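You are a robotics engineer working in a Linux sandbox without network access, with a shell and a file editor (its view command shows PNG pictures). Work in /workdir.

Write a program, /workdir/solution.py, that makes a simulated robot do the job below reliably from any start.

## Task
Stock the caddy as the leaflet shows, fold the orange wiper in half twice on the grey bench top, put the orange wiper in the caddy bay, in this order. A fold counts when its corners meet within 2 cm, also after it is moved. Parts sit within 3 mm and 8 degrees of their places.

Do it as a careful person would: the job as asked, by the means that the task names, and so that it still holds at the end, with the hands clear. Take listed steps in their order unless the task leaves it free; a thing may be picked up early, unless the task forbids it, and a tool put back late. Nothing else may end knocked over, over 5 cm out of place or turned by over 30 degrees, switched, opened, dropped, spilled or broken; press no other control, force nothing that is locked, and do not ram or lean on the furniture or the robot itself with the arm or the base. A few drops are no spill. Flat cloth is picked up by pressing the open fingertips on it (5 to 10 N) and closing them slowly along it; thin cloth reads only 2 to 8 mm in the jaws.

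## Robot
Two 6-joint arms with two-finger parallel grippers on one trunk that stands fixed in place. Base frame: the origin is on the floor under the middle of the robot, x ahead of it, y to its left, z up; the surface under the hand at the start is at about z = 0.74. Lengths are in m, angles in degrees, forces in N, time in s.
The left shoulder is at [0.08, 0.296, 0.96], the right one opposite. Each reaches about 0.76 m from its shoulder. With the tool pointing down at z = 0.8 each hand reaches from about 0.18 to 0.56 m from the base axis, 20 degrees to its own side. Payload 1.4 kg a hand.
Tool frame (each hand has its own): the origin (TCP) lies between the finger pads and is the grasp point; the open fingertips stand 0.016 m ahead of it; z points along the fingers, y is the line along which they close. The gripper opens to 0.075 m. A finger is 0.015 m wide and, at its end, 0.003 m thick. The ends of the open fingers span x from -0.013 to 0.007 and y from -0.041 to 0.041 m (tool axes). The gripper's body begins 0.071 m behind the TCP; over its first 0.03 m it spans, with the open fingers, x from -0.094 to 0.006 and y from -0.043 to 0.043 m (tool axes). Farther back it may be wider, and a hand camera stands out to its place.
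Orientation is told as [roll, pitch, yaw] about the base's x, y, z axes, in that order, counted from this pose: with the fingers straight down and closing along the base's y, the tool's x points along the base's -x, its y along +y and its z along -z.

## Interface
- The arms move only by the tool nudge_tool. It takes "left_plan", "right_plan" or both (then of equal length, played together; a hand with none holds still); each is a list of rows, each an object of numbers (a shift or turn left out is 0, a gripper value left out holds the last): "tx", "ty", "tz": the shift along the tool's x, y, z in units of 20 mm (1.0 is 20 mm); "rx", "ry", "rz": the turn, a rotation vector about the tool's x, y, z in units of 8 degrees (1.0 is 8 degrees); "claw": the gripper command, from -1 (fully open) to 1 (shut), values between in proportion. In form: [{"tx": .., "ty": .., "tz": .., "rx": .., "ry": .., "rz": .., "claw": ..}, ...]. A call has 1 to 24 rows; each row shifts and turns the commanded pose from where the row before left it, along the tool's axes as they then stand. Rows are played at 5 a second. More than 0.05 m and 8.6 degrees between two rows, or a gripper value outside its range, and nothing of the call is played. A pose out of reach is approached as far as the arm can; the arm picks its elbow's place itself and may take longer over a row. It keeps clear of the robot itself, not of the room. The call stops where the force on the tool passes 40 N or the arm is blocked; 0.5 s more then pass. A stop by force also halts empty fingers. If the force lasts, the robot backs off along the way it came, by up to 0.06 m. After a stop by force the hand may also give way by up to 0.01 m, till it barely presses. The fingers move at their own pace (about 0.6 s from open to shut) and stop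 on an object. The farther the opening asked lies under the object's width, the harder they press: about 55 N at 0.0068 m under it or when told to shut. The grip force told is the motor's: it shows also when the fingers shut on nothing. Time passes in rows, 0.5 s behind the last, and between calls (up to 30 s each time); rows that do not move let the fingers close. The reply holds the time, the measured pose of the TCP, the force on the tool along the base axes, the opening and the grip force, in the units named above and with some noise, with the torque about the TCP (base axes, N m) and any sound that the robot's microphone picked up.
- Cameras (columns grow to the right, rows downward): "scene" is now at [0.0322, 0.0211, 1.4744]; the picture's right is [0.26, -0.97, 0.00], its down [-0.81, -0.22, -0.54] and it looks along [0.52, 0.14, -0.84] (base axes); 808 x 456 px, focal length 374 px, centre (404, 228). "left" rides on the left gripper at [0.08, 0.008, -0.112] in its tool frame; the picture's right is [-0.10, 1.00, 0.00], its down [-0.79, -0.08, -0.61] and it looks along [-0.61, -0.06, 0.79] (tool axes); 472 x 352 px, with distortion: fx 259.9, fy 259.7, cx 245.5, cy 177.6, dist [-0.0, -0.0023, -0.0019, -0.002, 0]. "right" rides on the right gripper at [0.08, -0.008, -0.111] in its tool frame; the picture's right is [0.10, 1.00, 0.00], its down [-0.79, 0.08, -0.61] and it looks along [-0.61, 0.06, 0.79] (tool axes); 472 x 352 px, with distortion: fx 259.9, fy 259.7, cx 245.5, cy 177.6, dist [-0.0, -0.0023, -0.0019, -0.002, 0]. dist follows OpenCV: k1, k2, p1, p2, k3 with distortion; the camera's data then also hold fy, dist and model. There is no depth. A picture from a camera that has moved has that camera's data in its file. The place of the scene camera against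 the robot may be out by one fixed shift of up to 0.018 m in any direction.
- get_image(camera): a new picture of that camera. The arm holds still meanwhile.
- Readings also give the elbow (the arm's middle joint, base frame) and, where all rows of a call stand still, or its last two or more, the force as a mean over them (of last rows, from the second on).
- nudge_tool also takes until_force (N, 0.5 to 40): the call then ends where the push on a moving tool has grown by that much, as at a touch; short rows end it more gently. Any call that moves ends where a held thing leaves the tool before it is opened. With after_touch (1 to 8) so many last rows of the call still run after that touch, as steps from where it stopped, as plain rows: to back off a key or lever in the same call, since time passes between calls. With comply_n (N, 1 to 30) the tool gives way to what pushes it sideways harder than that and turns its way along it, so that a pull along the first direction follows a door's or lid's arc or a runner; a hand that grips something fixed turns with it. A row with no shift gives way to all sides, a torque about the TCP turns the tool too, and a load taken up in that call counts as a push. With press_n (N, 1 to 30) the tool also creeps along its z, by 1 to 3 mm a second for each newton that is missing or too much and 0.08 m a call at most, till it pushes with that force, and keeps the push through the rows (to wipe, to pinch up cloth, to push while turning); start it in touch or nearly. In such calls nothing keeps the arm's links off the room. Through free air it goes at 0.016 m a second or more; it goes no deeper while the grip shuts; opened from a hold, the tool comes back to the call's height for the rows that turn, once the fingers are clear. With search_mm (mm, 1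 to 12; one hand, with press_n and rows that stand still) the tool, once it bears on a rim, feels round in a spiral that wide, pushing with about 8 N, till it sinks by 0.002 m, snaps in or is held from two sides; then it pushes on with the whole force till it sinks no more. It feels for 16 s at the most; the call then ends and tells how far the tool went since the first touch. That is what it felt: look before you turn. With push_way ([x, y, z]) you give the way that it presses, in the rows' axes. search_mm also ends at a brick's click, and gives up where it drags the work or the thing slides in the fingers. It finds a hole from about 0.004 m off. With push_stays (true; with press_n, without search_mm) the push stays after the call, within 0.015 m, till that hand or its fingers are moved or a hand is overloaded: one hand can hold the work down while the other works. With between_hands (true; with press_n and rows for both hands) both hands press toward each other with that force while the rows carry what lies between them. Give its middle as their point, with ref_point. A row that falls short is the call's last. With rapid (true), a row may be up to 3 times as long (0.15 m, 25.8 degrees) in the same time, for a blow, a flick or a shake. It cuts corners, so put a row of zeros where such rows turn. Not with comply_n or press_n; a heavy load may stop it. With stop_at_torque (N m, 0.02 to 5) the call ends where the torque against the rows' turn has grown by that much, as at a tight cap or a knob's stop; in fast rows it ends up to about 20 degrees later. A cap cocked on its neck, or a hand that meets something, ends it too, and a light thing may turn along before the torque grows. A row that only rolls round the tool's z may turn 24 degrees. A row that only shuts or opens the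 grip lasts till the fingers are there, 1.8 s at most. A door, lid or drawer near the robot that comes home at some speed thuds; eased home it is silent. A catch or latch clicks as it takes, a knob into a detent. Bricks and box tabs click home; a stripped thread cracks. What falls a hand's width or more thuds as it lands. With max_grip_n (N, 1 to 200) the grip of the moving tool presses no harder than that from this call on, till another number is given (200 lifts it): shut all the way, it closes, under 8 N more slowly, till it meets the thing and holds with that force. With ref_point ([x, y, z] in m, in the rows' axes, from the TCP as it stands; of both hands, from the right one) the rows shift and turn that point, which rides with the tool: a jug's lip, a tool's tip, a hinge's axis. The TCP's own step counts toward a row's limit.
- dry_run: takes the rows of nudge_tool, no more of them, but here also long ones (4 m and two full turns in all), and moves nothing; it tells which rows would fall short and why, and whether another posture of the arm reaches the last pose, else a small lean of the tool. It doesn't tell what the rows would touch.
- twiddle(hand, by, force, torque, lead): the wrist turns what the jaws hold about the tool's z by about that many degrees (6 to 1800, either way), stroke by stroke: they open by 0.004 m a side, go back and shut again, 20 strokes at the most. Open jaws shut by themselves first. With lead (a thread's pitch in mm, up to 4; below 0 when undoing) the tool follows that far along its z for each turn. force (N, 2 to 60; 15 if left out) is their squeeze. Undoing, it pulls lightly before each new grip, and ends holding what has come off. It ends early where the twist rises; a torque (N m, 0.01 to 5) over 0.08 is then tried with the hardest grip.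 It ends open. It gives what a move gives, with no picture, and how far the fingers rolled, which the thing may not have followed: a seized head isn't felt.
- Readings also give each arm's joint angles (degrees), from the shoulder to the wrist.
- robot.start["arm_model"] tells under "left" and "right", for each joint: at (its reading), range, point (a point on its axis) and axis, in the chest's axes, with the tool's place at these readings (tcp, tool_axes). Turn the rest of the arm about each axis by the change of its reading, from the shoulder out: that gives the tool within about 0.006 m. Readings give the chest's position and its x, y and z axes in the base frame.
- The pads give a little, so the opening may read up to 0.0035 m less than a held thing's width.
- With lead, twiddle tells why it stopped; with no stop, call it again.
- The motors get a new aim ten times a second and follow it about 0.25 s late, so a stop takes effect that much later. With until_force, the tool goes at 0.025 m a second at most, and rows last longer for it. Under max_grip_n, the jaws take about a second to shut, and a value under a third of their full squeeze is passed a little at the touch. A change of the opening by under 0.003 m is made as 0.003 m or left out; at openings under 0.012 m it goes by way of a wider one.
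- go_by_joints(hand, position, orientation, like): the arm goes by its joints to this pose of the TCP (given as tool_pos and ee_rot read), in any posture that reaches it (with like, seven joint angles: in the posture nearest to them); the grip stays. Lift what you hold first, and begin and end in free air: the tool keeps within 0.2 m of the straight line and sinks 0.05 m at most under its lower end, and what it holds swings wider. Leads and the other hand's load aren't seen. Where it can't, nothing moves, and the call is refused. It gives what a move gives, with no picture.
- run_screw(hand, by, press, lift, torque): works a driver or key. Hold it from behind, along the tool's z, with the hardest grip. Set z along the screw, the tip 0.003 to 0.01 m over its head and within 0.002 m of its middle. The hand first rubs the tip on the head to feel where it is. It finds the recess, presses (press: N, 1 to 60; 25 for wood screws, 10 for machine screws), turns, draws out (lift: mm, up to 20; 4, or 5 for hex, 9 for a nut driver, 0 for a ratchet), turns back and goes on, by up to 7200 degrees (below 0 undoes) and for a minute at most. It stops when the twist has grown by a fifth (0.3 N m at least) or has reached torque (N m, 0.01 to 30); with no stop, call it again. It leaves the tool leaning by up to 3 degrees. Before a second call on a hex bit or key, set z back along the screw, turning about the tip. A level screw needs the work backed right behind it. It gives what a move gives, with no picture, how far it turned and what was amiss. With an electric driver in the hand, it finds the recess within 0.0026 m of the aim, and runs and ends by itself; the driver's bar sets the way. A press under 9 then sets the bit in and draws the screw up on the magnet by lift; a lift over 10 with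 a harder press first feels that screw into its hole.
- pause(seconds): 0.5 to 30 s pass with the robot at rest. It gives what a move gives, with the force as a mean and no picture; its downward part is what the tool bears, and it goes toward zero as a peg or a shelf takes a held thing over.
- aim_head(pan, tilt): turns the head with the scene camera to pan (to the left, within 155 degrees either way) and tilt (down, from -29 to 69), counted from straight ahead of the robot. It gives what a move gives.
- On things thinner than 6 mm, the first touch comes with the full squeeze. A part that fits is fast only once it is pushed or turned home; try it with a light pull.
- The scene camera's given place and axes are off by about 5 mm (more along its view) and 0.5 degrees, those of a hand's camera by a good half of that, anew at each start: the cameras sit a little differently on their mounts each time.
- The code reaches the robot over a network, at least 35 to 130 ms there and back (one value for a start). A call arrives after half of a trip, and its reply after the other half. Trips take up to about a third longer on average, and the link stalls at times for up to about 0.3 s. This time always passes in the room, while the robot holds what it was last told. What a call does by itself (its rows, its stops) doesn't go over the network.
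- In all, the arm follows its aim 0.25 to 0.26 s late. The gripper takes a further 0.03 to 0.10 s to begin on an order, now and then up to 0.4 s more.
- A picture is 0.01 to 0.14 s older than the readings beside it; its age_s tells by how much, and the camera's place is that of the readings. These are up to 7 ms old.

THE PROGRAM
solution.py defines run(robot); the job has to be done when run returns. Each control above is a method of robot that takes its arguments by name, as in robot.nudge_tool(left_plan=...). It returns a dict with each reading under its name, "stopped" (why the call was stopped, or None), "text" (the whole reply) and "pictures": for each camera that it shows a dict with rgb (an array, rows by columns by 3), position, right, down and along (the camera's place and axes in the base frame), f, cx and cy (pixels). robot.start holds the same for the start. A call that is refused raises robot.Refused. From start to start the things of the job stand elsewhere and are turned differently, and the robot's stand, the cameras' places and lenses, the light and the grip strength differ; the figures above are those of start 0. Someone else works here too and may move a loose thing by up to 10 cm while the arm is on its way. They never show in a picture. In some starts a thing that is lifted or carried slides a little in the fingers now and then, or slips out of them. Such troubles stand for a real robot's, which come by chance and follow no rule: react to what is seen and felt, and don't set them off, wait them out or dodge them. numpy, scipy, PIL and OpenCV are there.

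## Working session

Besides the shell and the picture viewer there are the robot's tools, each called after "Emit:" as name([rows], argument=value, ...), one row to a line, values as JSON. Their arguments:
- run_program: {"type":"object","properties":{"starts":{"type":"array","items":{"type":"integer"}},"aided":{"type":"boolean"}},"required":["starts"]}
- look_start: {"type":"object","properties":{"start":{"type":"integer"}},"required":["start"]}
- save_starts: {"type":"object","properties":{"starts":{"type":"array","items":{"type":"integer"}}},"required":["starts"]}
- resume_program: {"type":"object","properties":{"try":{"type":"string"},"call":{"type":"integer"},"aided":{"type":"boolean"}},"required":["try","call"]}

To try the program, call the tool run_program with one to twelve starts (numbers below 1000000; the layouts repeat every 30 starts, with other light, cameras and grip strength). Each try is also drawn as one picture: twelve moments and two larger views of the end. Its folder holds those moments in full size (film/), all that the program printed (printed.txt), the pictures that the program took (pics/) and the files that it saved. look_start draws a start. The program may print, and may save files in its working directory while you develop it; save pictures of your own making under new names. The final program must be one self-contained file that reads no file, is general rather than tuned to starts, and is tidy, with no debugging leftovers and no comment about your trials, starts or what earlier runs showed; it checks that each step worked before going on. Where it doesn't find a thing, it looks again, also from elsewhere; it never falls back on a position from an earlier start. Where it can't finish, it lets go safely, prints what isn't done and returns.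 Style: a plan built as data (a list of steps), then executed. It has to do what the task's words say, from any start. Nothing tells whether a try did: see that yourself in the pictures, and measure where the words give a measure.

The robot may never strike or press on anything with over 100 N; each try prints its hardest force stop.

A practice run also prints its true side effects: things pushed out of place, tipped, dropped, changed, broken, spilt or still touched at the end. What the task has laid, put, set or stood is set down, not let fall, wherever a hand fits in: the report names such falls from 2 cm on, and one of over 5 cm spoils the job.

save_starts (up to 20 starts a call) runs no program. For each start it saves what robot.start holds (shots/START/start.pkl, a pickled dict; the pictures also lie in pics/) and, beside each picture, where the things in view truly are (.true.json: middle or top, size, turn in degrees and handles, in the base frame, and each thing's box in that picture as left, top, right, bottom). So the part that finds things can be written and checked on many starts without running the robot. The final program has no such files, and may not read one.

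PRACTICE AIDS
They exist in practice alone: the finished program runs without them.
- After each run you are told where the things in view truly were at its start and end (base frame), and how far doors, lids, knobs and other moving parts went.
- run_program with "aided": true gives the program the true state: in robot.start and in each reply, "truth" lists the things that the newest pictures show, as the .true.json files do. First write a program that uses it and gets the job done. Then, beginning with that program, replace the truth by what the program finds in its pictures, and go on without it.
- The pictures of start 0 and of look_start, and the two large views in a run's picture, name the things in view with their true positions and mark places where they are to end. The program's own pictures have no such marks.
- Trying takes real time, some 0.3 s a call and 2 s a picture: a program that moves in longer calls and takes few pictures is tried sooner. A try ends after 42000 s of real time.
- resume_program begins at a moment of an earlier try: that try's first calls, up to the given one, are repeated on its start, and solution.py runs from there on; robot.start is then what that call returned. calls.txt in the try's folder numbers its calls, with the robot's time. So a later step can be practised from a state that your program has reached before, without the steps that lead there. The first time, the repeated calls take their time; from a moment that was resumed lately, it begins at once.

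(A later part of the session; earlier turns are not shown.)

```bash
cd /workdir/dev; ./RR.sh 168
```

```text
168_start0: unfold- turnover- drawback+c119 fold1(60/62)+c138 align(8/14)+c161 fold2(30)+c182 stow(40)+c222 fetch- unfold- turnover- t 658.2
168_start1: unfold- unfold+c175 !id_not_catch_the_wiper fold1- fold1(15/9)+c210 align(15/9)+c215 fold2(226)- unfold- t 673.9
168_start10: unfold+c85 fold1(26/34)+c104 align(24/12)+c129 fold2(26)+c152 stow(241)- fetch- unfold- turnover- turnover- drawback- unfold+c407 fold1(28/30)+c426 align(14/12)+c467 t 795.9
168_start15: unfold- unfold+c174 fold1(37/14)+c193 align(18/23)+c237 fold2(35)+c261 !he_wiper_where_it_lies stow(35)- !he_wiper_where_it_lies stow(35)- unfold+c384 fold1(28/24)+c404 align(17/17)+c429 t 783.6
168_start2: unfold+c92 fold1(28/24)+c111 !he_wiper_where_it_lies align(28/24)- !he_wiper_where_it_lies align(14/32)- unfold+c284 fold1(30/21)+c304 !he_wiper_where_it_lies align(30/21)- !he_wiper_where_it_lies align(12/33)- unfold- t 864.8
168_start22: unfold- turnover- drawback+c155 fold1(55/46)+c175 align(16/24)+c235 !he_wiper_where_it_lies fold2(98)- unfold- t 668.7
168_start25: find_the_parts+c18 oil_bottle+c37 spirit_bottle+c56 grease_pot+c78 polish_bottle+c97 swab_tube+c121 brass_brush+c140 go_gauge+c164 !_no_way_with_the_loupe loupe- !_no_way_with_the_loupe loupe- !_no_way_with_the_loupe loupe- !_no_way_with_the_loupe loupe- !_no_way_with_the_loupe loupe- no-go_gauge+c194 bristle_brush+c213 free_the_hands+c216 unfold- unfold- t 660.6
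168_start3: unfold- turnover- drawback+c141 fold1(46/27)+c160 align(5/10)+c204 fold2(34)+c228 !he_wiper_where_it_lies stow(34)- !er_is_not_on_the_bench stow(34)- unfold- turnover+c364 fold1(29/35)+c383 align(16/7)+c427 fold2(20)+c450 t 785.0
168_start5: unfold- turnover- drawback+c167 !id_not_catch_the_wiper fold1- !id_not_catch_the_wiper fold1(225/243)- unfold- !id_not_catch_the_wiper unfold- !id_not_catch_the_wiper unfold- unfold- t 798.6
168_start6: unfold- turnover+c116 fold1(20/29)+c134 align(8/12)+c158 fold2(35)- unfold- turnover+c294 !id_not_catch_the_wiper fold1- drawback+c334 fold1(26/33)+c354 !'s_corners_do_not_meet align(26/33)- align(10/6)+c464 t 790.6
168_start8: find_the_parts+c60 oil_bottle+c80 spirit_bottle+c104 grease_pot+c123 polish_bottle+c142 swab_tube+c167 brass_brush+c186 go_gauge+c229 loupe+c249 no-go_gauge+c268 bristle_brush+c287 free_the_hands+c289 unfold- !_now_the_measured_one) unfold- unfold- t 948.8
168_start9: find_the_parts+c63 oil_bottle+c82 !not_go_into_its_socket spirit_bottle- !not_go_into_its_socket spirit_bottle- spirit_bottle+c245 grease_pot+c265 polish_bottle+c284 swab_tube+c305 brass_brush+c324 go_gauge+c349 loupe+c368 no-go_gauge+c387 bristle_brush+c406 free_the_hands+c408 unfold+c492 fold1(9/28)+c511 align(19/10)+c552 fold2(63)- t 887.1
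```

```bash
cd /workdir/runs; for d in 168_*; do tail -1 $d/log.txt | cut -c1-30; ls -l --time-style=full-iso $d/log.txt | cut -d' ' -f6-8; done | paste - -; nproc; for d in 168_start0 168_start10 168_start15 168_start3 168_start6 168_start9 168_start1; do echo == $d; grep -E "ST |APART|BEHIND|RESULT|TROUBLE|CRASH" $d/log.txt | sed -E 's/^\[[0-9]+s (c[0-9]+) t[0-9.]+\]/\1/' | awk '/RESULT align True/{p=1} p{print} /RESULT (unfold|fetch)/{p=0}' | cut -c1-130 | grep -v "ST stage" | head -24; done
```

```text
[2054s c369 t658.2] RESULT tur	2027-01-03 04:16:59.462467901 +0000
[2056s c351 t673.9] RESULT unf	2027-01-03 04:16:59.318467895 +0000
[2494s c467 t795.9] RESULT ali	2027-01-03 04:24:19.623493064 +0000
[2422s c429 t783.6] RESULT ali	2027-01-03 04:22:45.301443639 +0000
[2554s c465 t864.8] RESULT unf	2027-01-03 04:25:19.070488974 +0000
[2224s c374 t668.7] RESULT unf	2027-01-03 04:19:49.366475068 +0000
[1474s c399 t660.6] RESULT unf	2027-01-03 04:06:57.434442509 +0000
[2269s c450 t785.0] RESULT fol	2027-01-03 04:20:35.041125050 +0000
[2516s c443 t798.6] RESULT unf	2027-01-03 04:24:20.418486500 +0000
[2449s c464 t790.6] RESULT ali	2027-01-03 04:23:12.743980198 +0000
[2261s c583 t948.8] RESULT unf	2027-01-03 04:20:05.782475760 +0000
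[1550s c574 t887.1] RESULT fol	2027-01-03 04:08:14.773152919 +0000
2
== 168_start0
c161 RESULT align True
c163 ST taking L (1,-4,7) R (-5,8,11)
c170 BEHIND 48 0.0 [ 1.  8. 44. 26.]
c176 ST down (1,-2,4) (7,-21,38) (12,-27,20) all 44
c180 ST fold2 (0,-1,3) (2,24,0) (10,4,21) all 30
c182 APART 53 tip (-10,17) low (-12,-4) toperr (0,4) true (-10,-4,-21) (-10,-5,-18) (-8,20,-21) all 30
c182 RESULT fold2 True
c185 ST taking (0,-1,3) (2,24,0) (10,4,21) all 30
c193 BEHIND 57 1.0 [ 1. 12. 23. 43.]
c195 ST down (7,-64,3) (-2,-24,1) (9,-41,21) all 64
c199 ST taking (8,-62,2) (-7,-28,1) (9,-20,6) all 63
c209 BEHIND 61 0.0 [21. 13. 43. 46.]
c209 ST closed (2,-14,-8) (-9,-1,22) (8,-2,25) all 36
c216 ST down (1,-16,-6) (-9,4,21) (8,3,25) all 37
c220 ST stow (1,-38,-1) (-11,-4,11) (3,-4,21) all 41
c222 APART 67 tip (-12,16) low False toperr (1,-16) true (-3,4,-21) (-2,-34,-22) (-14,0,-10) all 41
c222 RESULT stow True
c228 ST pat (1,-39,2) (-6,-2,0) (2,2,10) all 42
c244 RESULT fetch False
== 168_start10
c129 RESULT align True
c131 ST taking L (-4,-9,22) R (-2,11,4)
c140 BEHIND 37 0.0 [ 3. 24. 59. 35.]
c146 ST down (-5,-5,19) (6,5,32) (12,-17,22) all 33
c150 ST fold2 (-11,-2,11) (-3,12,0) (12,9,8) all 26
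c152 APART 42 tip (-20,-1) low (-8,-6) toperr (3,0) true (-12,-9,-8) (-23,-11,3) (-15,3,-8) all 26
c152 RESULT fold2 True
c155 ST taking (-11,-2,11) (-3,12,0) (12,9,8) all 26
c162 BEHIND 46 1.0 [3. 4. 4. 6.]
c164 ST down (-35,-20,1) (-33,-16,1) (-41,-41,4) all 58
c168 ST taking (-34,-18,1) (-32,-15,1) (-40,-37,2) all 55
c177 BEHIND 50 0.04 [ 2. 34. 36. 29.]
c177 ST closed (-47,-40,32) (-45,-39,34) (-44,-47,27) all 70
c184 ST down L (-133,184,31) R (-7,7,7)
c188 ST stow L (-134,200,10) R (-6,20,5)
c188 RESULT stow False
c203 RESULT fetch False
c467 RESULT align True
== 168_start15
c237 RESULT align True
c239 ST taking L (-8,-1,16) R (8,21,2)
c248 BEHIND 62 0.22 [ 1. 17. 26. 17.]
c255 ST down (-6,0,11) (23,-7,24) (31,-26,36) all 54
c259 ST fold2 (-7,1,7) (21,-5,21) (19,-6,29) all 35
c261 APART 67 tip (-19,9) low (-14,6) toperr (-3,-4) true (-19,6,-29) (-26,7,-22) (2,1,-8) all 35
c261 RESULT fold2 True
c262 TROUBLE stow the hands cannot take the wiper where it lies
c265 RESULT stow False
c267 ST stow (-7,1,7) (21,-5,21) (19,-6,29) all 35
c269 APART 70 tip (-21,8) low (-15,5) toperr (-3,-3) true (-19,6,-29) (-26,7,-22) (2,1,-8) all 35
c270 TROUBLE stow the hands cannot take the wiper where it lies
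c272 RESULT stow False
c384 RESULT unfold True
c429 RESULT align True
== 168_start3
c204 RESULT align True
c206 ST taking L (-3,3,2) R (-1,10,2)
c215 BEHIND 57 0.0 [ 1.  3. 36. 34.]
c222 ST down (-4,3,1) (16,5,11) (9,-20,23) all 34
c226 ST fold2 (-5,3,0) (8,5,13) (13,-14,24) all 34
c228 APART 62 tip (-16,20) low (-11,15) toperr (-3,-4) true (-13,14,-24) (-18,17,-24) (-5,19,-11) all 34
c228 RESULT fold2 True
c229 TROUBLE stow the hands cannot take the wiper where it lies
c232 RESULT stow False
c234 ST stow (-5,3,0) (8,5,13) (13,-14,24) all 34
c236 APART 65 tip (-18,18) low (-12,14) toperr (-1,-2) true (-13,14,-24) (-18,17,-24) (-5,19,-11) all 34
c239 TROUBLE stow the wiper is not on the bench
c241 RESULT stow False
c345 RESULT unfold False
c427 RESULT align True
c429 ST taking L (3,-2,16) R (1,7,1)
c438 BEHIND 120 0.0 [ 1. 17. 55. 40.]
c444 ST down (3,-3,16) (16,-2,25) (8,-14,21) all 30
c448 ST fold2 (2,-1,14) (12,4,9) (9,-9,15) all 20
c450 APART 125 tip (-12,7) low (-11,7) toperr (1,1) true (-9,9,-15) (-7,8,-1) (3,13,-6) all 20
c450 RESULT fold2 True
== 168_start6
c158 RESULT align True
c160 ST taking L (6,-5,2) R (-5,9,7)
c169 BEHIND 45 0.0 [ 6.  8. 48. 31.]
c176 ST down (9,4,3) (9,-7,32) (29,-28,23) all 46
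c180 ST fold2 (9,4,2) (10,14,6) (16,-17,22) all 35
c182 APART 50 tip (6,32) low (-6,15) toperr (-8,0) true (-16,17,-22) (-7,21,-20) (-6,31,-16) all 35
c182 RESULT fold2 False
c275 RESULT unfold False
c464 RESULT align True
== 168_start9
c552 RESULT align True
c554 ST taking L (-1,-10,2) R (19,0,-2)
c562 BEHIND 154 0.0 [ 3.  5. 47. 41.]
c568 ST down (-9,-17,1) (13,-3,31) (21,-9,34) all 45
c572 ST fold2 (-10,-18,4) (15,40,0) (0,23,1) all 63
c574 APART 159 tip (16,17) low (0,-21) toperr (-2,-2) true (0,-23,-1) (-10,-41,3) (15,17,-1) all 63
c574 RESULT fold2 False
== 168_start1
c215 RESULT align True
c217 ST taking L (1,-6,7) R (-12,-8,2)
c224 BEHIND 57 0.0 [ 3. 10. 25.  1.]
c230 ST down L (0,-6,8) R (8,185,12)
c234 ST fold2 L (0,-6,11) R (13,225,10)
c234 RESULT fold2 False
c351 RESULT unfold False
```

```bash
cd /workdir/dev; cat > t_reach.py <<'EOF'
from lib import *
from lib import _D,_CAL
import glob
def setup(run,call):
    d=f'../runs/{run}'; c=_pk.load(open(glob.glob(d+'/s*_cal.pkl')[0],'rb')) if 0 else __import__('pickle').load(open(glob.glob(d+'/s*_cal.pkl')[0],'rb'))
    vs=[load_view(f) for f in sorted(glob.glob(d+'/v*_scene.pkl'))]; v=[v for v in vs if v.calls<=call][-1]; _D.truth=v.truth
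    room=dev_room(c['caddy']); return room,v
def why(room,hand,pinch):
    for heading in wrapped(heading_of(pinch.way)+np.array([-90,90])):
        if pinch.facing@level(heading)<0: continue
        for lean in range(-30,56,10):
            h=Hold(replace(pinch,facing=level(heading)),heading,lean); P=np.array([h.pose(),h.pose(0),shifted(h.pose(),0.04*UP)])
            fits=room.arms[hand].reaches(P[:,:3,3],P[:,:3,:3],0.012,5); cl=[room.clearance(balls_at(hand,p,pinch.opening*(k!=1))) for k,p in enumerate(P)]
            tw=wrapped(heading_of(P[:,:3,1])-90-heading_of(P[:,:3,3]-arm_root(hand)))
            print(hand,np.round(pinch.place[:2],3),round(heading),lean,fits,np.round(cl,3),np.round(tw))
if __name__=='__main__':
  for run,call in (('168_start15',262),('168_start3',229)):
    room,v=setup(run,call); e=side_edge(Outline(v,z=BENCH_Z+0.002),'left'); print(run,room.caddy[:2,3],room.front)
    why(room,'left',gather(e.corners['left']+STOW_GAP*e.along,e.inward,e.along,4))
  room,v=setup('168_start2',112); hem=Hem.near(Outline(v)); print(room.caddy[:2,3])
  for h,p in corner_pleats(hem,hem.corners).items(): why(room,h,p[0])
EOF
python3 t_reach.py 2>&1 | grep -v misfit; grep -B8 "TROUBLE" ../runs/168_start22/log.txt | cut -c1-170 | tail -10
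```

```text
168_start15 [0.448  0.0549] 0.257981
left [ 0.29  -0.783] 0 -30 [False False False] [-0.026 -0.028 -0.016] [78. 78. 78.]
left [ 0.29  -0.783] 0 -20 [False False False] [-0.021 -0.023 -0.012] [78. 78. 78.]
left [ 0.29  -0.783] 0 -10 [False False False] [-0.018 -0.02  -0.008] [78. 78. 78.]
left [ 0.29  -0.783] 0 0 [False False False] [-0.016 -0.018 -0.01 ] [78. 78. 78.]
left [ 0.29  -0.783] 0 10 [False False False] [-0.025 -0.022 -0.022] [78. 79. 78.]
left [ 0.29  -0.783] 0 20 [False False False] [-0.04  -0.038 -0.032] [78. 79. 78.]
left [ 0.29  -0.783] 0 30 [False False False] [-0.054 -0.054 -0.034] [79. 79. 79.]
left [ 0.29  -0.783] 0 40 [False False False] [-0.059 -0.062 -0.039] [79. 79. 79.]
left [ 0.29  -0.783] 0 50 [False False False] [-0.067 -0.069 -0.047] [79. 79. 79.]
168_start3 [0.4973 0.1044] 0.30727
left [ 0.31  -0.753] 3 -30 [False False False] [-0.026 -0.027 -0.016] [79. 80. 79.]
left [ 0.31  -0.753] 3 -20 [False False False] [-0.021 -0.023 -0.011] [79. 80. 79.]
left [ 0.31  -0.753] 3 -10 [False False False] [-0.018 -0.02  -0.008] [79. 80. 79.]
left [ 0.31  -0.753] 3 0 [False False False] [-0.015 -0.018 -0.005] [80. 80. 80.]
left [ 0.31  -0.753] 3 10 [False False False] [-0.014 -0.016 -0.011] [80. 80. 80.]
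left [ 0.31  -0.753] 3 20 [False False False] [-0.028 -0.025 -0.025] [80. 80. 80.]
left [ 0.31  -0.753] 3 30 [False False False] [-0.044 -0.042 -0.034] [80. 80. 80.]
left [ 0.31  -0.753] 3 40 [False False False] [-0.059 -0.058 -0.039] [80. 80. 80.]
left [ 0.31  -0.753] 3 50 [False False False] [-0.067 -0.07  -0.047] [80. 81. 80.]
[0.4468 0.0545]
left [ 0.298 -0.135] 1 -30 [False False False] [0.018 0.018 0.042] [61. 62. 61.]
left [ 0.298 -0.135] 1 -20 [False False False] [0.031 0.028 0.04 ] [62. 63. 62.]
left [ 0.298 -0.135] 1 -10 [False False False] [0.027 0.023 0.037] [62. 63. 62.]
left [ 0.298 -0.135] 1 0 [ True False False] [0.036 0.016 0.036] [62. 63. 62.]
left [ 0.298 -0.135] 1 10 [ True  True  True] [0.014 0.014 0.014] [62. 63. 62.]
left [ 0.298 -0.135] 1 20 [ True  True  True] [-0.005 -0.005 -0.005] [63. 64. 63.]
left [ 0.298 -0.135] 1 30 [ True  True  True] [-0.013 -0.013 -0.021] [63. 64. 63.]
left [ 0.298 -0.135] 1 40 [ True  True  True] [ 0.007  0.007 -0.028] [63. 64. 63.]
left [ 0.298 -0.135] 1 50 [ True  True  True] [-0.019 -0.019 -0.012] [64. 64. 64.]
right [ 0.304 -0.367] 1 -30 [ True  True  True] [0.018 0.018 0.058] [16. 12. 16.]
right [ 0.304 -0.367] 1 -20 [ True  True  True] [0.031 0.031 0.071] [16. 12. 16.]
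right [ 0.304 -0.367] 1 -10 [ True  True  True] [0.041 0.041 0.066] [16. 12. 16.]
right [ 0.304 -0.367] 1 0 [ True  True  True] [0.042 0.042 0.042] [16. 13. 16.]
right [ 0.304 -0.367] 1 10 [ True  True  True] [0.02 0.02 0.02] [17. 13. 17.]
right [ 0.304 -0.367] 1 20 [ True  True  True] [0.001 0.001 0.001] [17. 13. 17.]
right [ 0.304 -0.367] 1 30 [ True  True  True] [-0.011 -0.011 -0.014] [17. 13. 17.]
right [ 0.304 -0.367] 1 40 [ True  True  True] [-0.017 -0.02  -0.025] [17. 13. 17.]
right [ 0.304 -0.367] 1 50 [False False False] [-0.05  -0.052 -0.021] [17. 13. 17.]
[1461s c264 t449.7] aims [ 0.2857 -0.1012  0.742 ] [ 0.3181 -0.1194  0.756 ] {'left': array([0.2871, 0.3295, 1.1456]), 'right': array([ 0.3178, -0.1196,  0.7567])}
[1462s c265 t449.7] ST down (-11,0,18) (9,7,27) (-3,-22,33) all 40
[1471s c267 t452.4] track right 9 1.2
[1488s c269 t456.6] # fold2 0.0183 view 72
[1488s c269 t456.6] wiper # fold2 [[0.246, -0.256, 0.799], [0.222, -0.331, 0.741], [0.213, -0.298, 0.741], [0.247, -0.237, 0.741]] 0.22 0.799 sides [0.061 0.098 0.034 0.0
[1488s c269 t456.6] # fold2 fold1 err [0.061  0.0342] all 0.0978
[1488s c269 t456.6] ST fold2 (-9,33,0) (25,94,0) (24,75,58) all 98
[1488s c269 t456.6] misfit [0.1407 0.1456 0.1091 0.1496] 0.0031 -0.0082 0.0028
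[1488s c269 t456.6] TROUBLE fold2 the hands cannot take the wiper where it lies
```

```bash
cd /workdir/dev; cat src/50_stocking.py; awk '/RESULT brass/{p=1} /RESULT go_gauge/{print;exit} p' ../runs/168_start8/log.txt | cut -c1-150 | grep -v -E "track|find " | tail -22
```

```text
# ---------------------------------------------------------------- stocking the caddy

PART_GRIP = 20.0
# Where a part's axis crosses the pads, in the tool's frame: well inside, near the rear corner, near the front corner.
PAD_POINTS = np.array([(-0.003, 0, 0.004), (0.001, 0, 0.011), (-0.006, 0, 0.012)])
TOOL_Y = np.array([0.0, 1.0, 0.0])
TAKING_GAP, LEAVING_GAP, OVER, CLEAR, DETOUR = 0.012, 0.008, 0.032, 0.105, 25.0
# Where a part is aimed, beside its socket as seen, in one try after another.
FEELING_ROUND = np.array([0, 0, 2, 2, 2, 3.5, 3.5, 3.5, 0])[:, None] / 1000 * level(np.array([0, 0, 0, 120, 240, 60, 180, 300, 0]))


@dataclass
class Way:
    """How the hand comes to a part's place: how the part lies in the tool's frame and where the tool's y points.

    The hand comes straight down from a height, and to that height from above and behind.
    It stops short where the fingers would meet the floor.
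    """

    held: Part
    across: np.ndarray = None
    height: float = OVER
    short: float = 0.0
    cost: float = np.inf

    def pose(self, place, rise=0.0):
        return shifted(place.frame(self.across) @ np.linalg.inv(self.held.frame(TOOL_Y)), (self.short + rise) * UP)

    def clear_of(self, place):
        pose = self.pose(place)
        return shifted(pose, backing(pose[:3, :3]))


def backing(axes):
    """The shift from a part's place to above all parts, so far back that the hand's camera shows the place."""
    lean = np.degrees(np.arccos(np.clip(-axes[..., 2:, 2], -1, 1)))
    return CLEAR * UP - unit(axes[..., 2] * [1, 1, 0]) * 0.003 * np.clip(lean - 20, 0, 45)


def width_held(held):
    """The part's width where its axis passes nearest to the pads' middle."""
    height = (PAD_POINTS[0] - held.foot) @ held.axis
    return 2 * held.kind.radius_at(min(height - 0.006, held.kind.length - 0.001))


def grips_for(kind, plain=False):
    """The ways in which a part may lie in the tool's frame, and what each costs."""
    height = np.clip(kind.shoulder - 0.007, 0.037, 0.058)
    spots = [(height, PAD_POINTS[0], 0), (height, PAD_POINTS[1], 5), (height, PAD_POINTS[2], 5)]
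    if kind.radii[-2] > 0.007 and kind.length > kind.shoulder:
        spots.append((kind.length - 0.002, PAD_POINTS[2], 15))
    grips = [(Part(kind, point - height * axis, axis), cost + (angle / 40) ** 2)
             for height, point, cost in spots[:1 if plain else None] for angle in range(-140, 141, 5)
             for axis in [-np.array([np.sin(np.radians(angle)), 0, np.cos(np.radians(angle))])]]
    return [held for held, _ in grips], np.array([cost for _, cost in grips])


def strain(arm, points, axes):
    """A cost that grows toward the ends of an arm's reach and has no bound beyond them."""
    spare, angle = arm.leeway(points, axes)
    costs = sum(weight * np.maximum(1 - left / wanted, 0) ** 2 for weight, left, wanted in ((8, spare, 0.04), (20, spare, 0.015), (20, angle, 10)))
    return np.where((spare > 0.003) & (angle > 1), costs, np.inf)


def ways_to(room, place, grips, play):
    """For each grip the cheapest way to a place, with the jaws open by a play."""
    kind, arm = place.kind, room.arms[PART_HAND]
    across = level(np.arange(0, 360, 6)) @ place.frame()[:3, :3].T
    poses = place.frame(across) @ np.linalg.inv([held.frame(TOOL_Y) for held in grips])[:, None]
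    points, axes = poses[..., :3, 3], poses[..., :3, :3]
    sunk = room.floor(place.middle) - (points + tip_in(axes))[..., 2] + (kind.radius + 0.003) * np.abs(axes[..., 2, 1])
    grip, spin = np.nonzero((axes[..., 2, 2] < -0.15) & (sunk < (0.012 if room.held else 0.0005)) & (strain(arm, points, axes) < np.inf))
    sunk = np.maximum(sunk[grip, spin], 0)
    points, axes, widths = points[grip, spin] + sunk[:, None] * UP, axes[grip, spin], np.array([width_held(held) for held in grips])[grip]
    near = replace(room, parts={each: part for each, part in room.parts.items() if each != kind and np.linalg.norm(part.foot - place.foot) < 0.25})
    load = place.foot + np.linspace(kind.radius, kind.length - 0.006, 4)[:, None] * place.axis

    def cost_at(shifts, loaded=True):
        gaps = np.zeros(len(points))
        for width in np.unique(widths.round(4)):
            some = widths.round(4) == width
            middles, radii = arm_balls(PART_HAND, (points + shifts)[some], axes[some], width + play)
            gaps[some] = near.clearance((middles, radii + 0.004 * (radii > 0.0075)))
        if loaded:
            gaps = np.minimum(gaps, near.distance(load + (shifts + 0 * points)[:, None]).min(1) - kind.radius)
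        return 30 * np.maximum(1 - gaps / 0.007, 0) ** 2 + 30000 * np.maximum(0.001 - gaps, 0) + strain(arm, points + shifts, axes)

    back, ways = backing(axes), [Way(held) for held in grips]
    rising = [np.maximum(cost_at((2 * OVER * UP + back) / 3), cost_at((OVER * UP + 2 * back) / 3)), 2 + np.maximum(cost_at(0.06 * UP), cost_at(0.09 * UP))]
    costs = ((solve_arm(PART_HAND, points, axes)[0][:, 5] / 70) ** 4 + 2000 * sunk + np.maximum(cost_at(0, False), cost_at(OVER * UP))
             + 0.5 * np.maximum(cost_at(back), np.min(rising, 0)))
    for k, (cost, steep) in enumerate(zip(costs, np.argmin(rising, 0))):
        if cost < min(ways[grip[k]].cost, 170 if room.held else 90):
            ways[grip[k]] = Way(grips[grip[k]], across[spin[k]], (OVER, 0.09)[steep], sunk[k], cost)
    return ways


def costs_to(room, place, grips):
    return np.array([way.cost for way in ways_to(room, place, grips, LEAVING_GAP if place.seated else TAKING_GAP)])


def spare_places(room, kind, lying):
    """Free places for a part at several distances from the arm, standing and, if asked, lying."""
    points = Chart((room.front + 0.05, room.caddy[1, 3] - 0.05), (0.6, room.wall - 0.08), 0.01).points(0.0).reshape(-1, 3)
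    points[:, 2] = room.floor(points)
    free = room.distance(points + 0.015 * UP, but=kind)
    reach, places = np.linalg.norm((points - arm_root(PART_HAND))[:, :2], axis=1), []
    for wanted in (0.3, 0.38, 0.46, 0.54):
        best = (np.minimum(free, 0.09) - np.abs(reach - wanted)).argmax()
        if free[best] > 0.035:
            places.append(Part(kind, points[best]))
        if lying and free[best] > 0.055 and wanted < 0.5:
            outward = heading_of(points[best] - arm_root(PART_HAND))
            places += [Part(kind, points[best] + kind.radius * UP - axis * kind.length / 2, axis) for axis in level(outward + np.arange(0, 360, 90))]
    return places


def plan_leg(room, kind):
    """The way to take a part, unless it is held, and where to put it: into its socket, or down for a better grip."""
    seat, part = kind.seat(room.caddy), room.parts.get(kind)
    for plain in (True, False):
        grips, own = ([room.held], 0) if room.held else grips_for(kind, plain)
        takes = [Way(room.held, cost=0.0)] if room.held else ways_to(room, part, grips, TAKING_GAP)
        costs = own + np.array([way.cost for way in takes])
        totals = costs + costs_to(room, seat, grips)
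        dbg('direct', kind.name, plain, round(costs.min(), 1), round(totals.min(), 1))  #dbg
        if totals.min() < (np.inf if room.held else 45 if plain else 70):
            return takes[totals.argmin()], seat, totals.min()
    if np.isinf(costs.min()):
        return None, None, np.inf
    lying = room.held.axis[2] > -0.5 if room.held else part.tilt > 45
    places, (every, dear) = [seat] + spare_places(room, kind, lying), grips_for(kind)
    table = np.array([costs_to(room, place, every) for place in places])
    legs, to_go = DETOUR + (table[:, None] + table + dear).min(-1), np.r_[0, [np.inf] * (len(places) - 1)]
    for _ in range(2):
        to_go = np.minimum(to_go, (legs + to_go).min(1))
    totals = costs + (np.array([costs_to(room, place, grips) for place in places]) if room.held else table) + to_go[:, None]
    place, grip = np.unravel_index(totals.argmin(), totals.shape)
    dbg('detour', kind.name, places[place].foot, places[place].axis, round(totals.min(), 1))  #dbg
    return takes[grip], places[place], totals.min()


def sight_held(view, held):
    """How the held part lies in the tool's frame, by the hand's picture; it may have slid downward in the jaws."""
    hidden, maps, part = cover(view), paints_of(view), held.moved(view.tool)
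    across, pivot = view.tool[:3, 1], (PAD_POINTS[0] - held.foot) @ held.axis
    fits = []
    for start in (part, best_match(maps, part, np.outer(np.arange(-0.012, 0.025, 0.002), -UP), [part.axis], hidden)[0]):
        def prior(each):
            shift = each.foot - start.foot + pivot * (each.axis - start.axis)
            return np.r_[shift / [0.0012, 0.0012, 0.005], shift @ across / 0.001, (each.axis - start.axis) / 0.015]

        fitted, share = fit_part(view, start, hidden, prior)
        fits.append((share + match_part(maps, part.kind, fitted.foot[None], fitted.axis, hidden)[0] + 0.05 * (start is part), share, fitted))
    _, share, fitted = max(fits, key=lambda fit: fit[0])
    dbg_part('held', view, None, fitted, fits[0][0], fits[1][0], share, 1e3 * fitted.apart(part))  #dbg
    return fitted.moved(np.linalg.inv(view.tool)) if share > 0.5 else held


def sight_seat(view, room, search=0):
    """The held part's socket, put right across the line of sight by the rings that the hand's picture shows."""
    kind, hidden = room.held.kind, cover(view, [room.held.moved(view.tool), *room.parts.values()])
    sighting = sight_deck(view, room.caddy, 0, hidden) or search and sight_deck(view, room.caddy, search, hidden)
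    mouth, off = carry(room.caddy, kind.socket), np.zeros(3)
    if sighting and sighting.marks >= 60:
        off, sight = carry(sighting.caddy, kind.socket) - mouth, unit(mouth - view.eye)
        off -= (off @ sight) * sight
    dbg('deck', view.n, sighting and sighting.marks, np.round(1e3 * off, 1))  #dbg
    astray = np.linalg.norm(off) > 0.005 if sighting else (~hidden(carry(room.caddy, ring_samples(32)[0]))).mean() > 0.6
    if search and astray and not room.just_surveyed:
        raise Trouble("the caddy is not where it was")
    return kind.seat(shifted(room.caddy, off))


def go(rig, *poses, **options):
    """Take the parts' hand through poses."""
    stopped = rig.move({PART_HAND: poses}, **options)
    if stopped:
        raise Trouble(f"a move was cut short ({stopped})")


def set_jaws(rig, opening, **options):
    rig.shift({PART_HAND: np.zeros(3)}, jaws={PART_HAND: opening}, rest=2, **options)


def resight(rig, room, part, within):
    """A part as the hand's camera shows it now, if it shows its place."""
    view = rig.look(PART_HAND)
    seen, merit = sight_part(view, room, part, within) if shows(view, room, part) else (part, LIKELY)
    if merit < LIKELY:
        del room.parts[part.kind]
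        raise Trouble(f"the {part.kind.name} is not where it should be")
    return seen


def pick_up(rig, room, part, way):
    """Come down on a part, sighted on the way, take it and lift it clear."""
    arm, kind, width = rig.arms[PART_HAND], part.kind, width_held(way.held)
    travel(rig, room, {PART_HAND: way.clear_of(part)}, BENCH_Z + 0.14, jaws={PART_HAND: width + TAKING_GAP}, rest=1)
    part = resight(rig, room, part, 0.008)
    go(rig, way.pose(part, way.height), way.pose(part, OVER), step=0.025, rest=1)
    part = resight(rig, room, part, 0.005)
    go(rig, way.pose(part, OVER - 0.008), way.pose(part), step=0.012)
    rig.settle({PART_HAND: way.pose(part)}, within=0.003, tries=1)
    held, room.last_hold = part.moved(np.linalg.inv(arm.pose)), part.foot
    set_jaws(rig, SHUT, max_grip_n=PART_GRIP)
    dbg('grip', kind.name, round(width, 4), arm.opening, np.round(1e3 * (held.foot - way.held.foot), 1))  #dbg
    del room.parts[kind]
    if not -0.0045 < arm.opening - width < 0.002:
        set_jaws(rig, width + TAKING_GAP)
        raise Trouble(f"the fingers missed the {kind.name}")
    room.held = Part(kind, held.foot * [1, 0, 1], unit(held.axis * [1, 0, 1]))
    go(rig, way.pose(part, OVER), way.pose(part, way.height), way.clear_of(part), step=0.03)


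def way_with_held(room, place):
    way = ways_to(room, place, [room.held], LEAVING_GAP if place.seated else TAKING_GAP)[0]
    if way.across is None:
        raise Trouble(f"the {place.kind.name} cannot be put down as it is held")
    return way


def sink(rig, room, way, seat):
    """Lower the held part from over its socket into it; where it meets the deck, lift it again and tell so."""
    def rise():
        return room.held.moved(rig.arms[PART_HAND].pose).foot[2] - seat.foot[2]

    go(rig, way.pose(seat, OVER - 0.002), way.pose(seat, OVER - 0.005), step=0.004)
    go(rig, way.pose(seat, OVER - 0.007), way.pose(seat, OVER - 0.009), step=0.004, touching=rise() < 0.023)
    dbg_sink('over', rig, room, seat)  #dbg
    go(rig, way.pose(seat, 0.011), step=0.004, touching=True)
    dbg_sink('in', rig, room, seat)  #dbg
    if rise() < 0.015:
        go(rig, way.pose(seat, -0.002), step=0.006, touching=True)
        dbg_sink('down', rig, room, seat)  #dbg
    if rise() < 0.007:
        return True
    go(rig, way.pose(seat, OVER + 0.012), way.pose(seat, OVER), step=0.012, rest=1)
    return False


def put_down(rig, room, place):
    """Lower the held part to a place, sighting it and its socket on the way; let go and see that it is there."""
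    kind = place.kind
    travel(rig, room, {PART_HAND: way_with_held(room, place).clear_of(place)}, BENCH_Z + 0.14, rest=1)
    view = rig.look(PART_HAND)
    room.held, room.last_hold = sight_held(view, room.held), place.foot
    place = sight_seat(view, room, search=30) if place.seated else place
    way = way_with_held(room, place)
    go(rig, way.pose(place, way.height), way.pose(place, OVER), step=0.02, rest=1)
    for aside in FEELING_ROUND:
        view = rig.look(PART_HAND)
        way.held = room.held = sight_held(view, room.held)
        if not place.seated:
            go(rig, way.pose(place, 0.008), step=0.008)
            go(rig, way.pose(place, -0.002), step=0.004, touching=True)
            break
        place = sight_seat(view, room)
        if sink(rig, room, way, replace(place, foot=place.foot + aside)):
            break
    else:
        go(rig, way.pose(place, way.height), way.clear_of(place), step=0.03)
        set_aside(rig, room)
        raise Trouble(f"the {kind.name} does not go into its socket")
    set_jaws(rig, width_held(room.held) + (LEAVING_GAP if place.seated else TAKING_GAP), touching=True)
    room.held, room.parts[kind], room.just_surveyed = None, replace(place, sure=True), False
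    rig.move({PART_HAND: [way.pose(place, rise) for rise in (0.005, 0.012, 0.02, OVER)]}, touching=True)
    go(rig, way.pose(place, way.height), way.clear_of(place), step=0.03, rest=1)
    seen = resight(rig, room, room.parts[kind], 0.003 if place.seated else 0.012)
    if not place.seated:
        room.parts[kind] = seen


def set_aside(rig, room):
    """Put the held part down in the free place that the hand gets to best."""
    places = spare_places(room, room.held.kind, lying=True)
    put_down(rig, room, min(places, key=lambda place: costs_to(room, place, [room.held])[0]))


def stock(kind, rig, room):
    """Bring a part into its socket, by way of other places where one grip does not do."""
    if room.held and room.held.kind != kind:
        set_aside(rig, room)
    for _ in range(4):
        if is_seated(kind, rig, room):
            return
        if kind not in room.parts and not room.held:
            raise Trouble(f"the {kind.name} is not found")
        way, place, cost = plan_leg(room, kind)
        if np.isinf(cost):
            raise Trouble(f"the hand finds no way with the {kind.name}")
        if not room.held:
            pick_up(rig, room, room.parts[kind], way)
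        put_down(rig, room, place)


def is_seated(kind, rig, room):
    return kind in room.parts and room.parts[kind].seated


def regain_parts(rig, room):
    """After trouble: feel whether a part is still held, rise straight up and find everything anew."""
    arm = rig.arms[PART_HAND]
    if room.held:
        set_jaws(rig, SHUT, max_grip_n=PART_GRIP)
        if arm.opening < 0.007:
            room.held, room.last_hold = None, at_height(arm.point, BENCH_Z)
    if arm.point[2] < BENCH_Z + 0.12:
        rig.move({PART_HAND: [shifted(arm.pose, 0.04 * UP), shifted(arm.pose, backing(arm.pose[:3, :3]))]}, step=0.02)
    survey_room(rig, room)



def free_hands(rig, room):
    """Put down what is still held, take the hands out of the way and lift the limit on the grip."""
    if room.held:
        set_aside(rig, room)
    park(rig, room)
    set_jaws(rig, FULL_OPENING, max_grip_n=200)


[330s c203 t302.8] held 65 go gauge [1.23 1.2  0.44 1.28] err [ 0.2 -0.1 12.7] tilt 1.6 2
[330s c203 t302.8] deck 65 0 [0. 0. 0.]
[333s c205 t304.9] over go gau est [-1.7  0.4 28.6] true [-1.4  0.1 16.5] tilt 2 F [-0.  -0.9 -0.3] lean 33
[336s c206 t306.2] in go gau est [-2.1  0.3 14.2] true [-1.4  0.2  2.5] tilt 2 F [-0.8  0.5  0.6] lean 33
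[338s c207 t307.4] down go gau est [-2.1  0.1 11.5] true [-1.4  0.2  0.5] tilt 1 F [ 0.9 -0.6  2.6] lean 34
[341s c209 t309.2] held 66 go gauge [1.25 1.21 0.64 1.86] err [0.3 0.9 9.9] tilt 0.2 2
[341s c209 t309.2] deck 66 0 [0. 0. 0.]
[344s c211 t311.2] over go gau est [-1.1 -1.4 22.8] true [-1.4  0.1 12.5] tilt 3 F [0.9 0.1 0. ] lean 33
[346s c212 t312.4] in go gau est [-1.2  0.1 14.1] true [-2.   0.9  3.5] tilt 3 F [-0.1 -2.1 -0.1] lean 33
[347s c213 t313.6] down go gau est [-1.5 -0.3  9.8] true [-1.3  1.6  0.5] tilt 2 F [1.  0.2 2.1] lean 33
[351s c215 t315.4] held 67 go gauge [1.39 1.43 0.8  2.74] err [-1.2  1.5 12.4] tilt 0.6 2
[351s c215 t315.4] deck 67 0 [0. 0. 0.]
[354s c217 t317.6] over go gau est [-1.1  2.4 29.6] true [ 0.1  1.4 17.5] tilt 2 F [-0.9  0.9  0.5] lean 33
[356s c218 t319.0] in go gau est [-0.6  1.9 15. ] true [-0.6  0.8  2.5] tilt 2 F [0.  0.  0.3] lean 33
[358s c219 t320.2] down go gau est [-1.5  1.5 11.9] true [0.1 1.4 0.5] tilt 2 F [ 1.5 -1.1  4.5] lean 34
[362s c221 t321.9] held 68 go gauge [ 1.2   1.53  0.87 31.18] err [ -2.   -0.6 -18.5] tilt 0.7 3
[362s c221 t321.9] deck 68 0 [0. 0. 0.]
[367s c223 t325.6] over go gau est [ 0.3 -0.9 22. ] true [ 0.8  0.6 39.5] tilt 3 F [-0.1  0.3  0.5] lean 33
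[368s c224 t326.6] in go gau est [-0.1 -0.6 13.8] true [ 0.8  0.6 32.5] tilt 2 F [-0.   0.4  0.6] lean 33
[370s c225 t327.7] down go gau est [ 0.3 -1.8 -0.3] true [ 1.4 -0.1 18.5] tilt 3 F [-1.   0.2  0.1] lean 33
[376s c229 t331.8] sight 69 go gauge [0.9  0.62] err [-10.4  -7.6  -8.4] tilt 2.3 26
[376s c229 t331.8] RESULT go_gauge True
```

```bash
cd /workdir/dev; cp -r src src_bak168; python3 - <<'EOF'
import re
def sub(f,a,b,n=1):
    s=open(f).read(); assert a in s,(f,a); open(f,'w').write(s.replace(a,b) if n==0 else s.replace(a,b,n))
W,F,R='src/60_wiper.py','src/66_folding.py','src/90_run.py'
sub(W,'''        pixels = view.project(WIPER_CHART.points(z))
''','''        self.view, pixels = view, view.project(WIPER_CHART.points(z))
''')
sub(W,'PLY_STEP, PLY_BIAS, PLY_BEND, PLY_RIM, PLY_SIG, PLY_MED, PLY_PRIOR, PLY_ALONG = 0.01, 0.6, 0.15, 0.08, 1.1, 9, 0.12, 3.0',
 '# The step in shade that marks a ply\'s edge; what a cell of the outline is worth as one; the cost of a bend and of a cell of depth.\nPLY_STEP, PLY_RIM, PLY_BEND, PLY_DEPTH = 0.01, 0.08, 0.15, 0.12')
for a,b in (('PLY_PRIOR','PLY_DEPTH'),('(PLY_SIG, PLY_ALONG)','(1.1, 3.0)'),('(int(PLY_MED), 1)','(9, 1)'),('- PLY_BIAS','- 0.6')): sub(W,a,b)
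sub(F,'[(0.043, 0.04), (0.025, 0.026), (0.017, 0.014)]','[(0.046, 0.04), (0.029, 0.026), (0.021, 0.014)]')
sub(F,'END_GAP, CREEP, STOW_GAP = 0.03, 0.005, 0.018','END_GAP, CREEP, STOW_GAP = 0.03, -0.003, 0.018')
sub(F,'MATCHED, APART = (0.009, 0.011, 0.014, 0.017), 0.03','MATCHED, APART = (0.009, 0.011, 0.014, 0.017), 0.019')
s=open(F).read()
a=s.index('def sight_plies'); b=s.index('def corners_apart')
s=s[:a]+'''def in_turns(rig, room, pinches):
    """Holds for the pinches: for both hands at once if there is room, else for one while the other is out of the way."""
    holds = len(pinches) == 2 and best_holds(room, pinches)[0]
    if holds:
        yield holds
        return
    for hand, some in pinches.items():
        if gap(rig.arms[other(hand)].pose, park_pose(other(hand)))[0] > 0.05:
            park(rig, room, [other(hand)])
        yield choose_holds(room, {hand: some}, rig.arms[other(hand)].balls)


def near_corners(room, outline, hands, plies):
    """The near hem of the folded cloth, and its corners for some hands at the height of the top ply."""
    z = room.floor(outline.middle) + 0.001 * plies
    hem = Hem.near(Outline(outline.view, z=z))
    return hem, {hand: hem.corners[hand] for hand in hands}


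def sight_plies(rig, room, outline, hands, plies):
    """For the folded cloth's near corners: the top ply's corner and the outline's tip, from close by."""
    (hem, corners), found = near_corners(room, outline, hands, plies), {}
    for holds in in_turns(rig, room, corner_pleats(hem, corners)):
        hover_over(rig, room, holds, 0.045, FULL_OPENING)
        found |= {hand: ply_corners(rig.look(hand), corners[hand], np.array([hem.inward, SIDE[hand] * hem.along])) for hand in holds}
    return found


def pat_corners(rig, room, outline, hands, plies):
    """Press down the folded cloth's near corners, which curl up where they were held."""
    hem, corners = near_corners(room, outline, hands, plies)
    ways = {hand: SIDE[hand] * hem.along for hand in hands}
    pinches = {hand: [Pinch(corner + 0.018 * hem.inward + 0.025 * ways[hand] + 0.002 * UP, ways[hand], 0.025, facing=hem.inward)]
               for hand, corner in corners.items()}
    for holds in in_turns(rig, room, pinches):
        weights = dict.fromkeys(holds, 4.0)
        hover_over(rig, room, holds, 0.04)
        touch_down(rig, {hand: hold.pose() for hand, hold in holds.items()}, weights)
        lift_off(rig, weights, 0.04)
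    rig.look('left'); ST('patted')  #dbg


def match_corners(rig, room, outline):
    """Bring the top ply's near corners onto the ones that show below them, or that did so before."""
    hem = Hem.near(outline)
    for within in MATCHED:
        tops = {}
        for hand, (tops[hand], tip) in sight_plies(rig, room, outline, SIDE, 2).items():
            if hand not in room.lowest or np.linalg.norm(tip - tops[hand]) > 0.006:
                room.lowest[hand] = tip
        misses = {hand: room.lowest[hand] + INSETS[hand] * SIDE[hand] * hem.along - top for hand, top in tops.items()}
        shifts, worst = {hand: miss + 0.003 * hem.inward for hand, miss in misses.items()}, max(map(np.linalg.norm, misses.values()))
        dbg_plies(hem, WIPER_Z, tops, shifts, worst, room)  #dbg
        if worst < within:
            return pat_corners(rig, room, outline, SIDE, 2)
        if worst < 0.08 and within != MATCHED[-1]:
            for holds in in_turns(rig, room, corner_pleats(hem, tops)):
                move_corners(rig, room, holds, shifts)
    raise Trouble("the wiper's corners do not meet")


'''+s[b:]
a=s.index('def take_edge'); b=s.index('def fold_second')
s=s[:a]+'''def take_edge(rig, room, hand, edge, inset, plies):
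    """Gather all plies of an edge at an inset from its near corner; tells the hand's axes and the inset as it came about."""
    pinch = gather(edge.corners["left"] + inset * edge.along, edge.inward, edge.along, plies)
    holds = choose_holds(room, {hand: [pinch]}, rig.arms[other(hand)].balls)
    hover_over(rig, room, holds, 0.04)
    seen = sight_corner(rig, hand, edge)
    ST('taking')  #dbg
    hold = close_on(rig, {hand: holds[hand].moved(pose_of(seen.middle - edge.middle))})[hand]
    tip = hold.pinch.at(0)
    if stays_behind(rig.look(hand), seen):
        back = {hand: tip - 0.01 * seen.inward + np.outer([0.025, 0.012], UP)}
        lead_wiper(rig, room, back, {hand: rolled(hold.axes, 30 * SIDE[hand])}, stiffness=hinged(seen.along))
        slip_off(rig, hand, 0.035)
        raise Trouble("the fingers did not catch all plies")
    return hold.axes, (tip - seen.corners["left"]) @ seen.along


'''+s[b:]
s=s.replace('''    goal = side_edge(outline, "left")
    axes, gap = take_edge''','''    goal = side_edge(outline, "left")
    park(rig, room, ["left"])
    axes, inset = take_edge''').replace('(gap + CREEP)','(inset + CREEP)').replace('axes, gap = take_edge','axes, inset = take_edge').replace('+ gap * place.along','+ inset * place.along')
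s=s.replace('''    slip_off(rig, "right", 0.016)
''','''    slip_off(rig, "right", 0.016)
    pat_corners(rig, room, look_over(rig, room), ["left"], 4)
''').replace('Outline(rig.look("scene"), z=room.floor(outline.middle) + 0.002)','Outline(outline.view, z=room.floor(outline.middle) + 0.002)').replace('''    slip_off(rig, "left", 0.035)
    room.lowest = {}''','''    slip_off(rig, "left", 0.035)
    room.lowest = {}
    pat_corners(rig, room, look_over(rig, room), ["left"], 4)''')
open(F,'w').write(s)
s=open(R).read()
a=s.index('def look_over'); b=s.index('def wiper_step'); lo=s[a:b]; s=s[:a]+s[b:]
lo='''def look_over(rig, room):
    """The wiper's outline with the hands out of the way; where it does not show, the head looks round."""
    park(rig, room)
    outline = None
    for pan in (0, -25, 25):
        if pan:
            rig.take(rig.robot.aim_head(pan=pan, tilt=HEAD_TILT))
        with suppress(Trouble):
            outline = Outline(rig.look("scene"))
            break
    if pan:
        rig.take(rig.robot.aim_head(pan=0, tilt=HEAD_TILT))
    if outline is None:
        raise Trouble("the wiper is not found")
    dbg_survey(outline)  #dbg
    if not pan and (room.floor(outline.points) == BENCH_Z).all():
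        follow_caddy(rig, room, outline.view)
    return outline


'''
sub('src/62_handling.py','def let_go(',lo+'def let_go(')
s=s.replace('''    return Step(name, act, lambda rig, room: check(rig, room, look_over(rig, room)), let_go, tries, **options)''','''    def verify(rig, room):
        room.wiper = look_over(rig, room)
        return check(rig, room, room.wiper)

    return Step(name, act, verify, let_go, tries, **options)''')
open(R,'w').write(s)
EOF
grep -n "time\|def take" -A0 src/10_arm.py | head; sed -n '/^class Rig/,/def look/p' src/10_arm.py | head -50
cat > e10.py <<'EOF'
def run(robot):
    first,ids=ARGS
    rig,caddy=dev_setup(robot,False); rig.look('scene'); room=dev_room(caddy,rig.arms); _D.ids=ids; _D.tag='start'
    dbg('DONE',execute([replace(s,tries=1,back_to=None) for s in make_plan()[-first:]],rig,room))
EOF
./B.sh e10.py '(2,[1,2,3,0])' 0 none.py
cat ../runs/1[3-6]*/log.txt | grep -E "\] down .* true" | sed -E 's/.*est \[([^]]*)\] true \[([^]]*)\].*/\1 \2/' | awk '$3>4 || $6>3 {print $3,$6}' | sort -n | tr '\n' ';'
```

```text
126:    def take(self, reply, way=()):
--
215:    def take(self, reply, ways=None):
class Rig:
    """The robot, moved and read in corrected poses."""

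    def __init__(self, robot):
        self.robot = robot
        self.arms = {hand: Arm(hand) for hand in SIDE}
        self.scene_error = np.eye(4)
        self.take(robot.start)
        for arm in self.arms.values():
            arm.rebase(arm.lag)

    def take(self, reply, ways=None):
        for hand, arm in self.arms.items():
            arm.take(reply, (ways or {}).get(hand, ()))
        return reply

    def play(self, ways, openings=None, forces=None, rest=0, touching=False, **options):
        """Take hands through equally many poses as read; tells why it stopped, if it did.

        openings and forces hold, for some of the hands, one value for each pose. The next move
        makes up for what a hand has fallen short by, unless it presses or may be touching something.
        """
        openings, forces = openings or {}, forces or {}
        steps = {hand: list(self.arms[hand].steps(way, forces.get(hand, [None] * len(way)))) for hand, way in ways.items()}
        plans, lasts = {hand: [] for hand in ways}, [self.arms[hand].command for hand in ways]
        for index, commands in enumerate(zip(*([command for _, _, command in each] for each in steps.values()))):
            for hand, last, poses in zip(ways, lasts, spread(lasts, commands, 0.049, 8.5)):
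                jaws = {"claw": claw_for(openings[hand][index])} if hand in openings else {}
                plans[hand] += [{**row_between(*pair), **jaws} for pair in zip([last] + poses, poses)]
            lasts = commands
        before = {hand: self.arms[hand].angles for hand in ways}
        total = len(next(iter(plans.values()))) + rest
        for part in np.array_split(np.arange(total), -(-total // 24)):
            rows = {f"{hand}_plan": [(plan + [{}] * rest)[k] for k in part] for hand, plan in plans.items()}
            reply = self.robot.nudge_tool(**rows, **options)
            stopped = reply["stopped"] or ("out of reach" if "out of reach" in reply["text"] else None)
            if stopped:
                break
        self.take(reply, {hand: [aim for aim, _, _ in each] for hand, each in steps.items() if not stopped})
        for hand, each in steps.items():
            arm = self.arms[hand]
            arm.aim, arm.lag, arm.command = each[-1]
            dbg_move(self, hand, reply, options)  #dbg
            if stopped:
                arm.rebase(np.zeros(6))
            elif hand not in forces and not touching:
                moved = (np.abs(arm.angles - before[hand]) > 0.1) & (np.abs(arm.lag) >= FRICTION)
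                lag = np.clip(joints_at(hand, arm.command) - arm.angles, -1.6 * FRICTION, 1.6 * FRICTION)
                arm.rebase(lag + 0.25 * moved * (np.sign(arm.lag) * FRICTION - lag))
        return stopped
-3.7 3.5;-0.3 18.5;3. 4.5;3.4 3.5;9.8 0.5;10.2 13.5;10.5 14.5;10.5 15.5;10.6 14.5;10.7 17.5;10.8 15.5;10.9 18.5;11.2 15.5;11.5 0.5;11.5 0.5;11.5 14.5;11.8 15.5;11.8 15.5;11.9 0.5;12. 15.5;12.1 16.5;12.2 16.5;12.4 15.5;12.8 0.5;12.8 15.5;12.9 16.5;12.9 16.5;13. 0.5;13.2 15.5;13.3 15.5;13.4 16.5;13.5 17.5;13.6 16.5;13.7 17.5;13.7 17.5;14. 16.5;
```

Emit:
resume_program(try="145_start0", call=142, aided=true)

```text
start 0: the program ran to its end; ended at 355 s after 68 calls; force stops 0; side effects: none; picture: runs/169_start0/film.png
truly, at the start (base frame, m): spirit bottle middle [0.304, 0.44, 0.778], turned 89.0 degrees; grease pot middle [0.709, 0.355, 0.764], turned -65.0 degrees; polish bottle middle [0.298, 0.344, 0.774], turned 88.0 degrees; swab tube middle [0.407, 0.429, 0.78], turned 78.0 degrees; brass brush middle [0.587, 0.288, 0.781], turned -69.0 degrees; go gauge middle [0.465, 0.403, 0.773], turned -94.0 degrees; loupe middle [0.537, 0.34, 0.761], turned -34.0 degrees; no-go gauge middle [0.393, 0.343, 0.773], turned -64.0 degrees; bristle brush middle [0.352, 0.333, 0.781], turned -68.0 degrees; orange wiper middle [0.424, -0.151, 0.764], its own corners [[0.425, -0.152, 0.741], [0.429, -0.251, 0.747], [0.478, -0.137, 0.753], [0.371, -0.069, 0.741]], 18% lying open; grey bench top top [0.598, -0.06, 0.74], turned -90.0 degrees; caddy bay top [0.398, 0.155, 0.744], turned -90.0 degrees; care caddy middle [0.448, 0.155, 0.752], turned -90.0 degrees
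truly, at the end (base frame, m): oil bottle middle [0.612, 0.344, 0.784], turned -157.0 degrees; spirit bottle middle [0.304, 0.44, 0.778], turned 89.0 degrees; grease pot middle [0.709, 0.355, 0.764], turned -65.0 degrees; polish bottle middle [0.298, 0.344, 0.774], turned 88.0 degrees; swab tube middle [0.407, 0.429, 0.78], turned 78.0 degrees; go gauge middle [0.465, 0.403, 0.773], turned -94.0 degrees; loupe middle [0.537, 0.34, 0.761], turned -34.0 degrees; no-go gauge middle [0.393, 0.343, 0.773], turned -64.0 degrees; bristle brush middle [0.352, 0.333, 0.781], turned -68.0 degrees; orange wiper middle [0.392, 0.155, 0.751], its own corners [[0.323, 0.223, 0.749], [0.329, 0.223, 0.745], [0.332, 0.228, 0.745], [0.333, 0.226, 0.748]], 25% lying open; grey bench top top [0.598, -0.06, 0.74], turned -90.0 degrees; caddy bay top [0.398, 0.155, 0.744], turned -90.0 degrees; care caddy middle [0.448, 0.155, 0.752], turned -90.0 degrees
```

```bash
cd /workdir/dev; ./D.sh
```

```text
== 169_start0 23 views
c3 ST fold2 L (3,3,0) R (6,5,0)
c6 ST taking L (3,3,0) R (6,5,0)
c12 closed [0.0025]
c13 BEHIND 4 0.0 [ 5.  5. 54. 53.]
c20 ST down (5,5,0) (29,-8,15) (23,-6,17) all 34
c24 ST fold2 (6,5,0) (15,-6,2) (6,-10,4) all 16
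c31 ST patted (6,5,0) (5,-3,2) (-3,-7,1) all 15
c33 ST fold2 (6,5,0) (5,-3,2) (-3,-7,1) all 15
c35 APART 11 tip (12,13) low False toperr (-4,0) true (3,7,-1) (9,12,-1) (8,4,1) all 15
c35 RESULT fold2 True
c37 ST taking (6,5,0) (5,-3,2) (-3,-7,1) all 15
c45 closed [0.0055]
c46 BEHIND 14 0.0 [33. 32. 35. 41.]
c46 ST closed (5,0,-1) (-2,1,2) (-10,7,8) all 19
c48 ST stage (5,0,-1) (-2,1,2) (-10,6,8) all 18
c50 ST stage (5,0,-1) (-2,1,1) (-11,7,7) all 19
c52 ST stage (5,0,0) (-2,1,2) (-11,8,8) all 20
c53 ST down (5,0,-1) (-2,1,2) (-10,8,8) all 19
c57 ST stow (2,2,-2) (5,2,4) (-5,0,6) all 11
c64 ST patted (3,5,0) (4,3,3) (-6,0,4) all 11
c66 ST stow (3,5,0) (4,3,3) (-6,0,4) all 11
c68 APART 22 tip (11,6) low False toperr (-1,0) true (6,0,-4) (9,5,-4) (10,3,-1) all 11
c68 RESULT stow True
```

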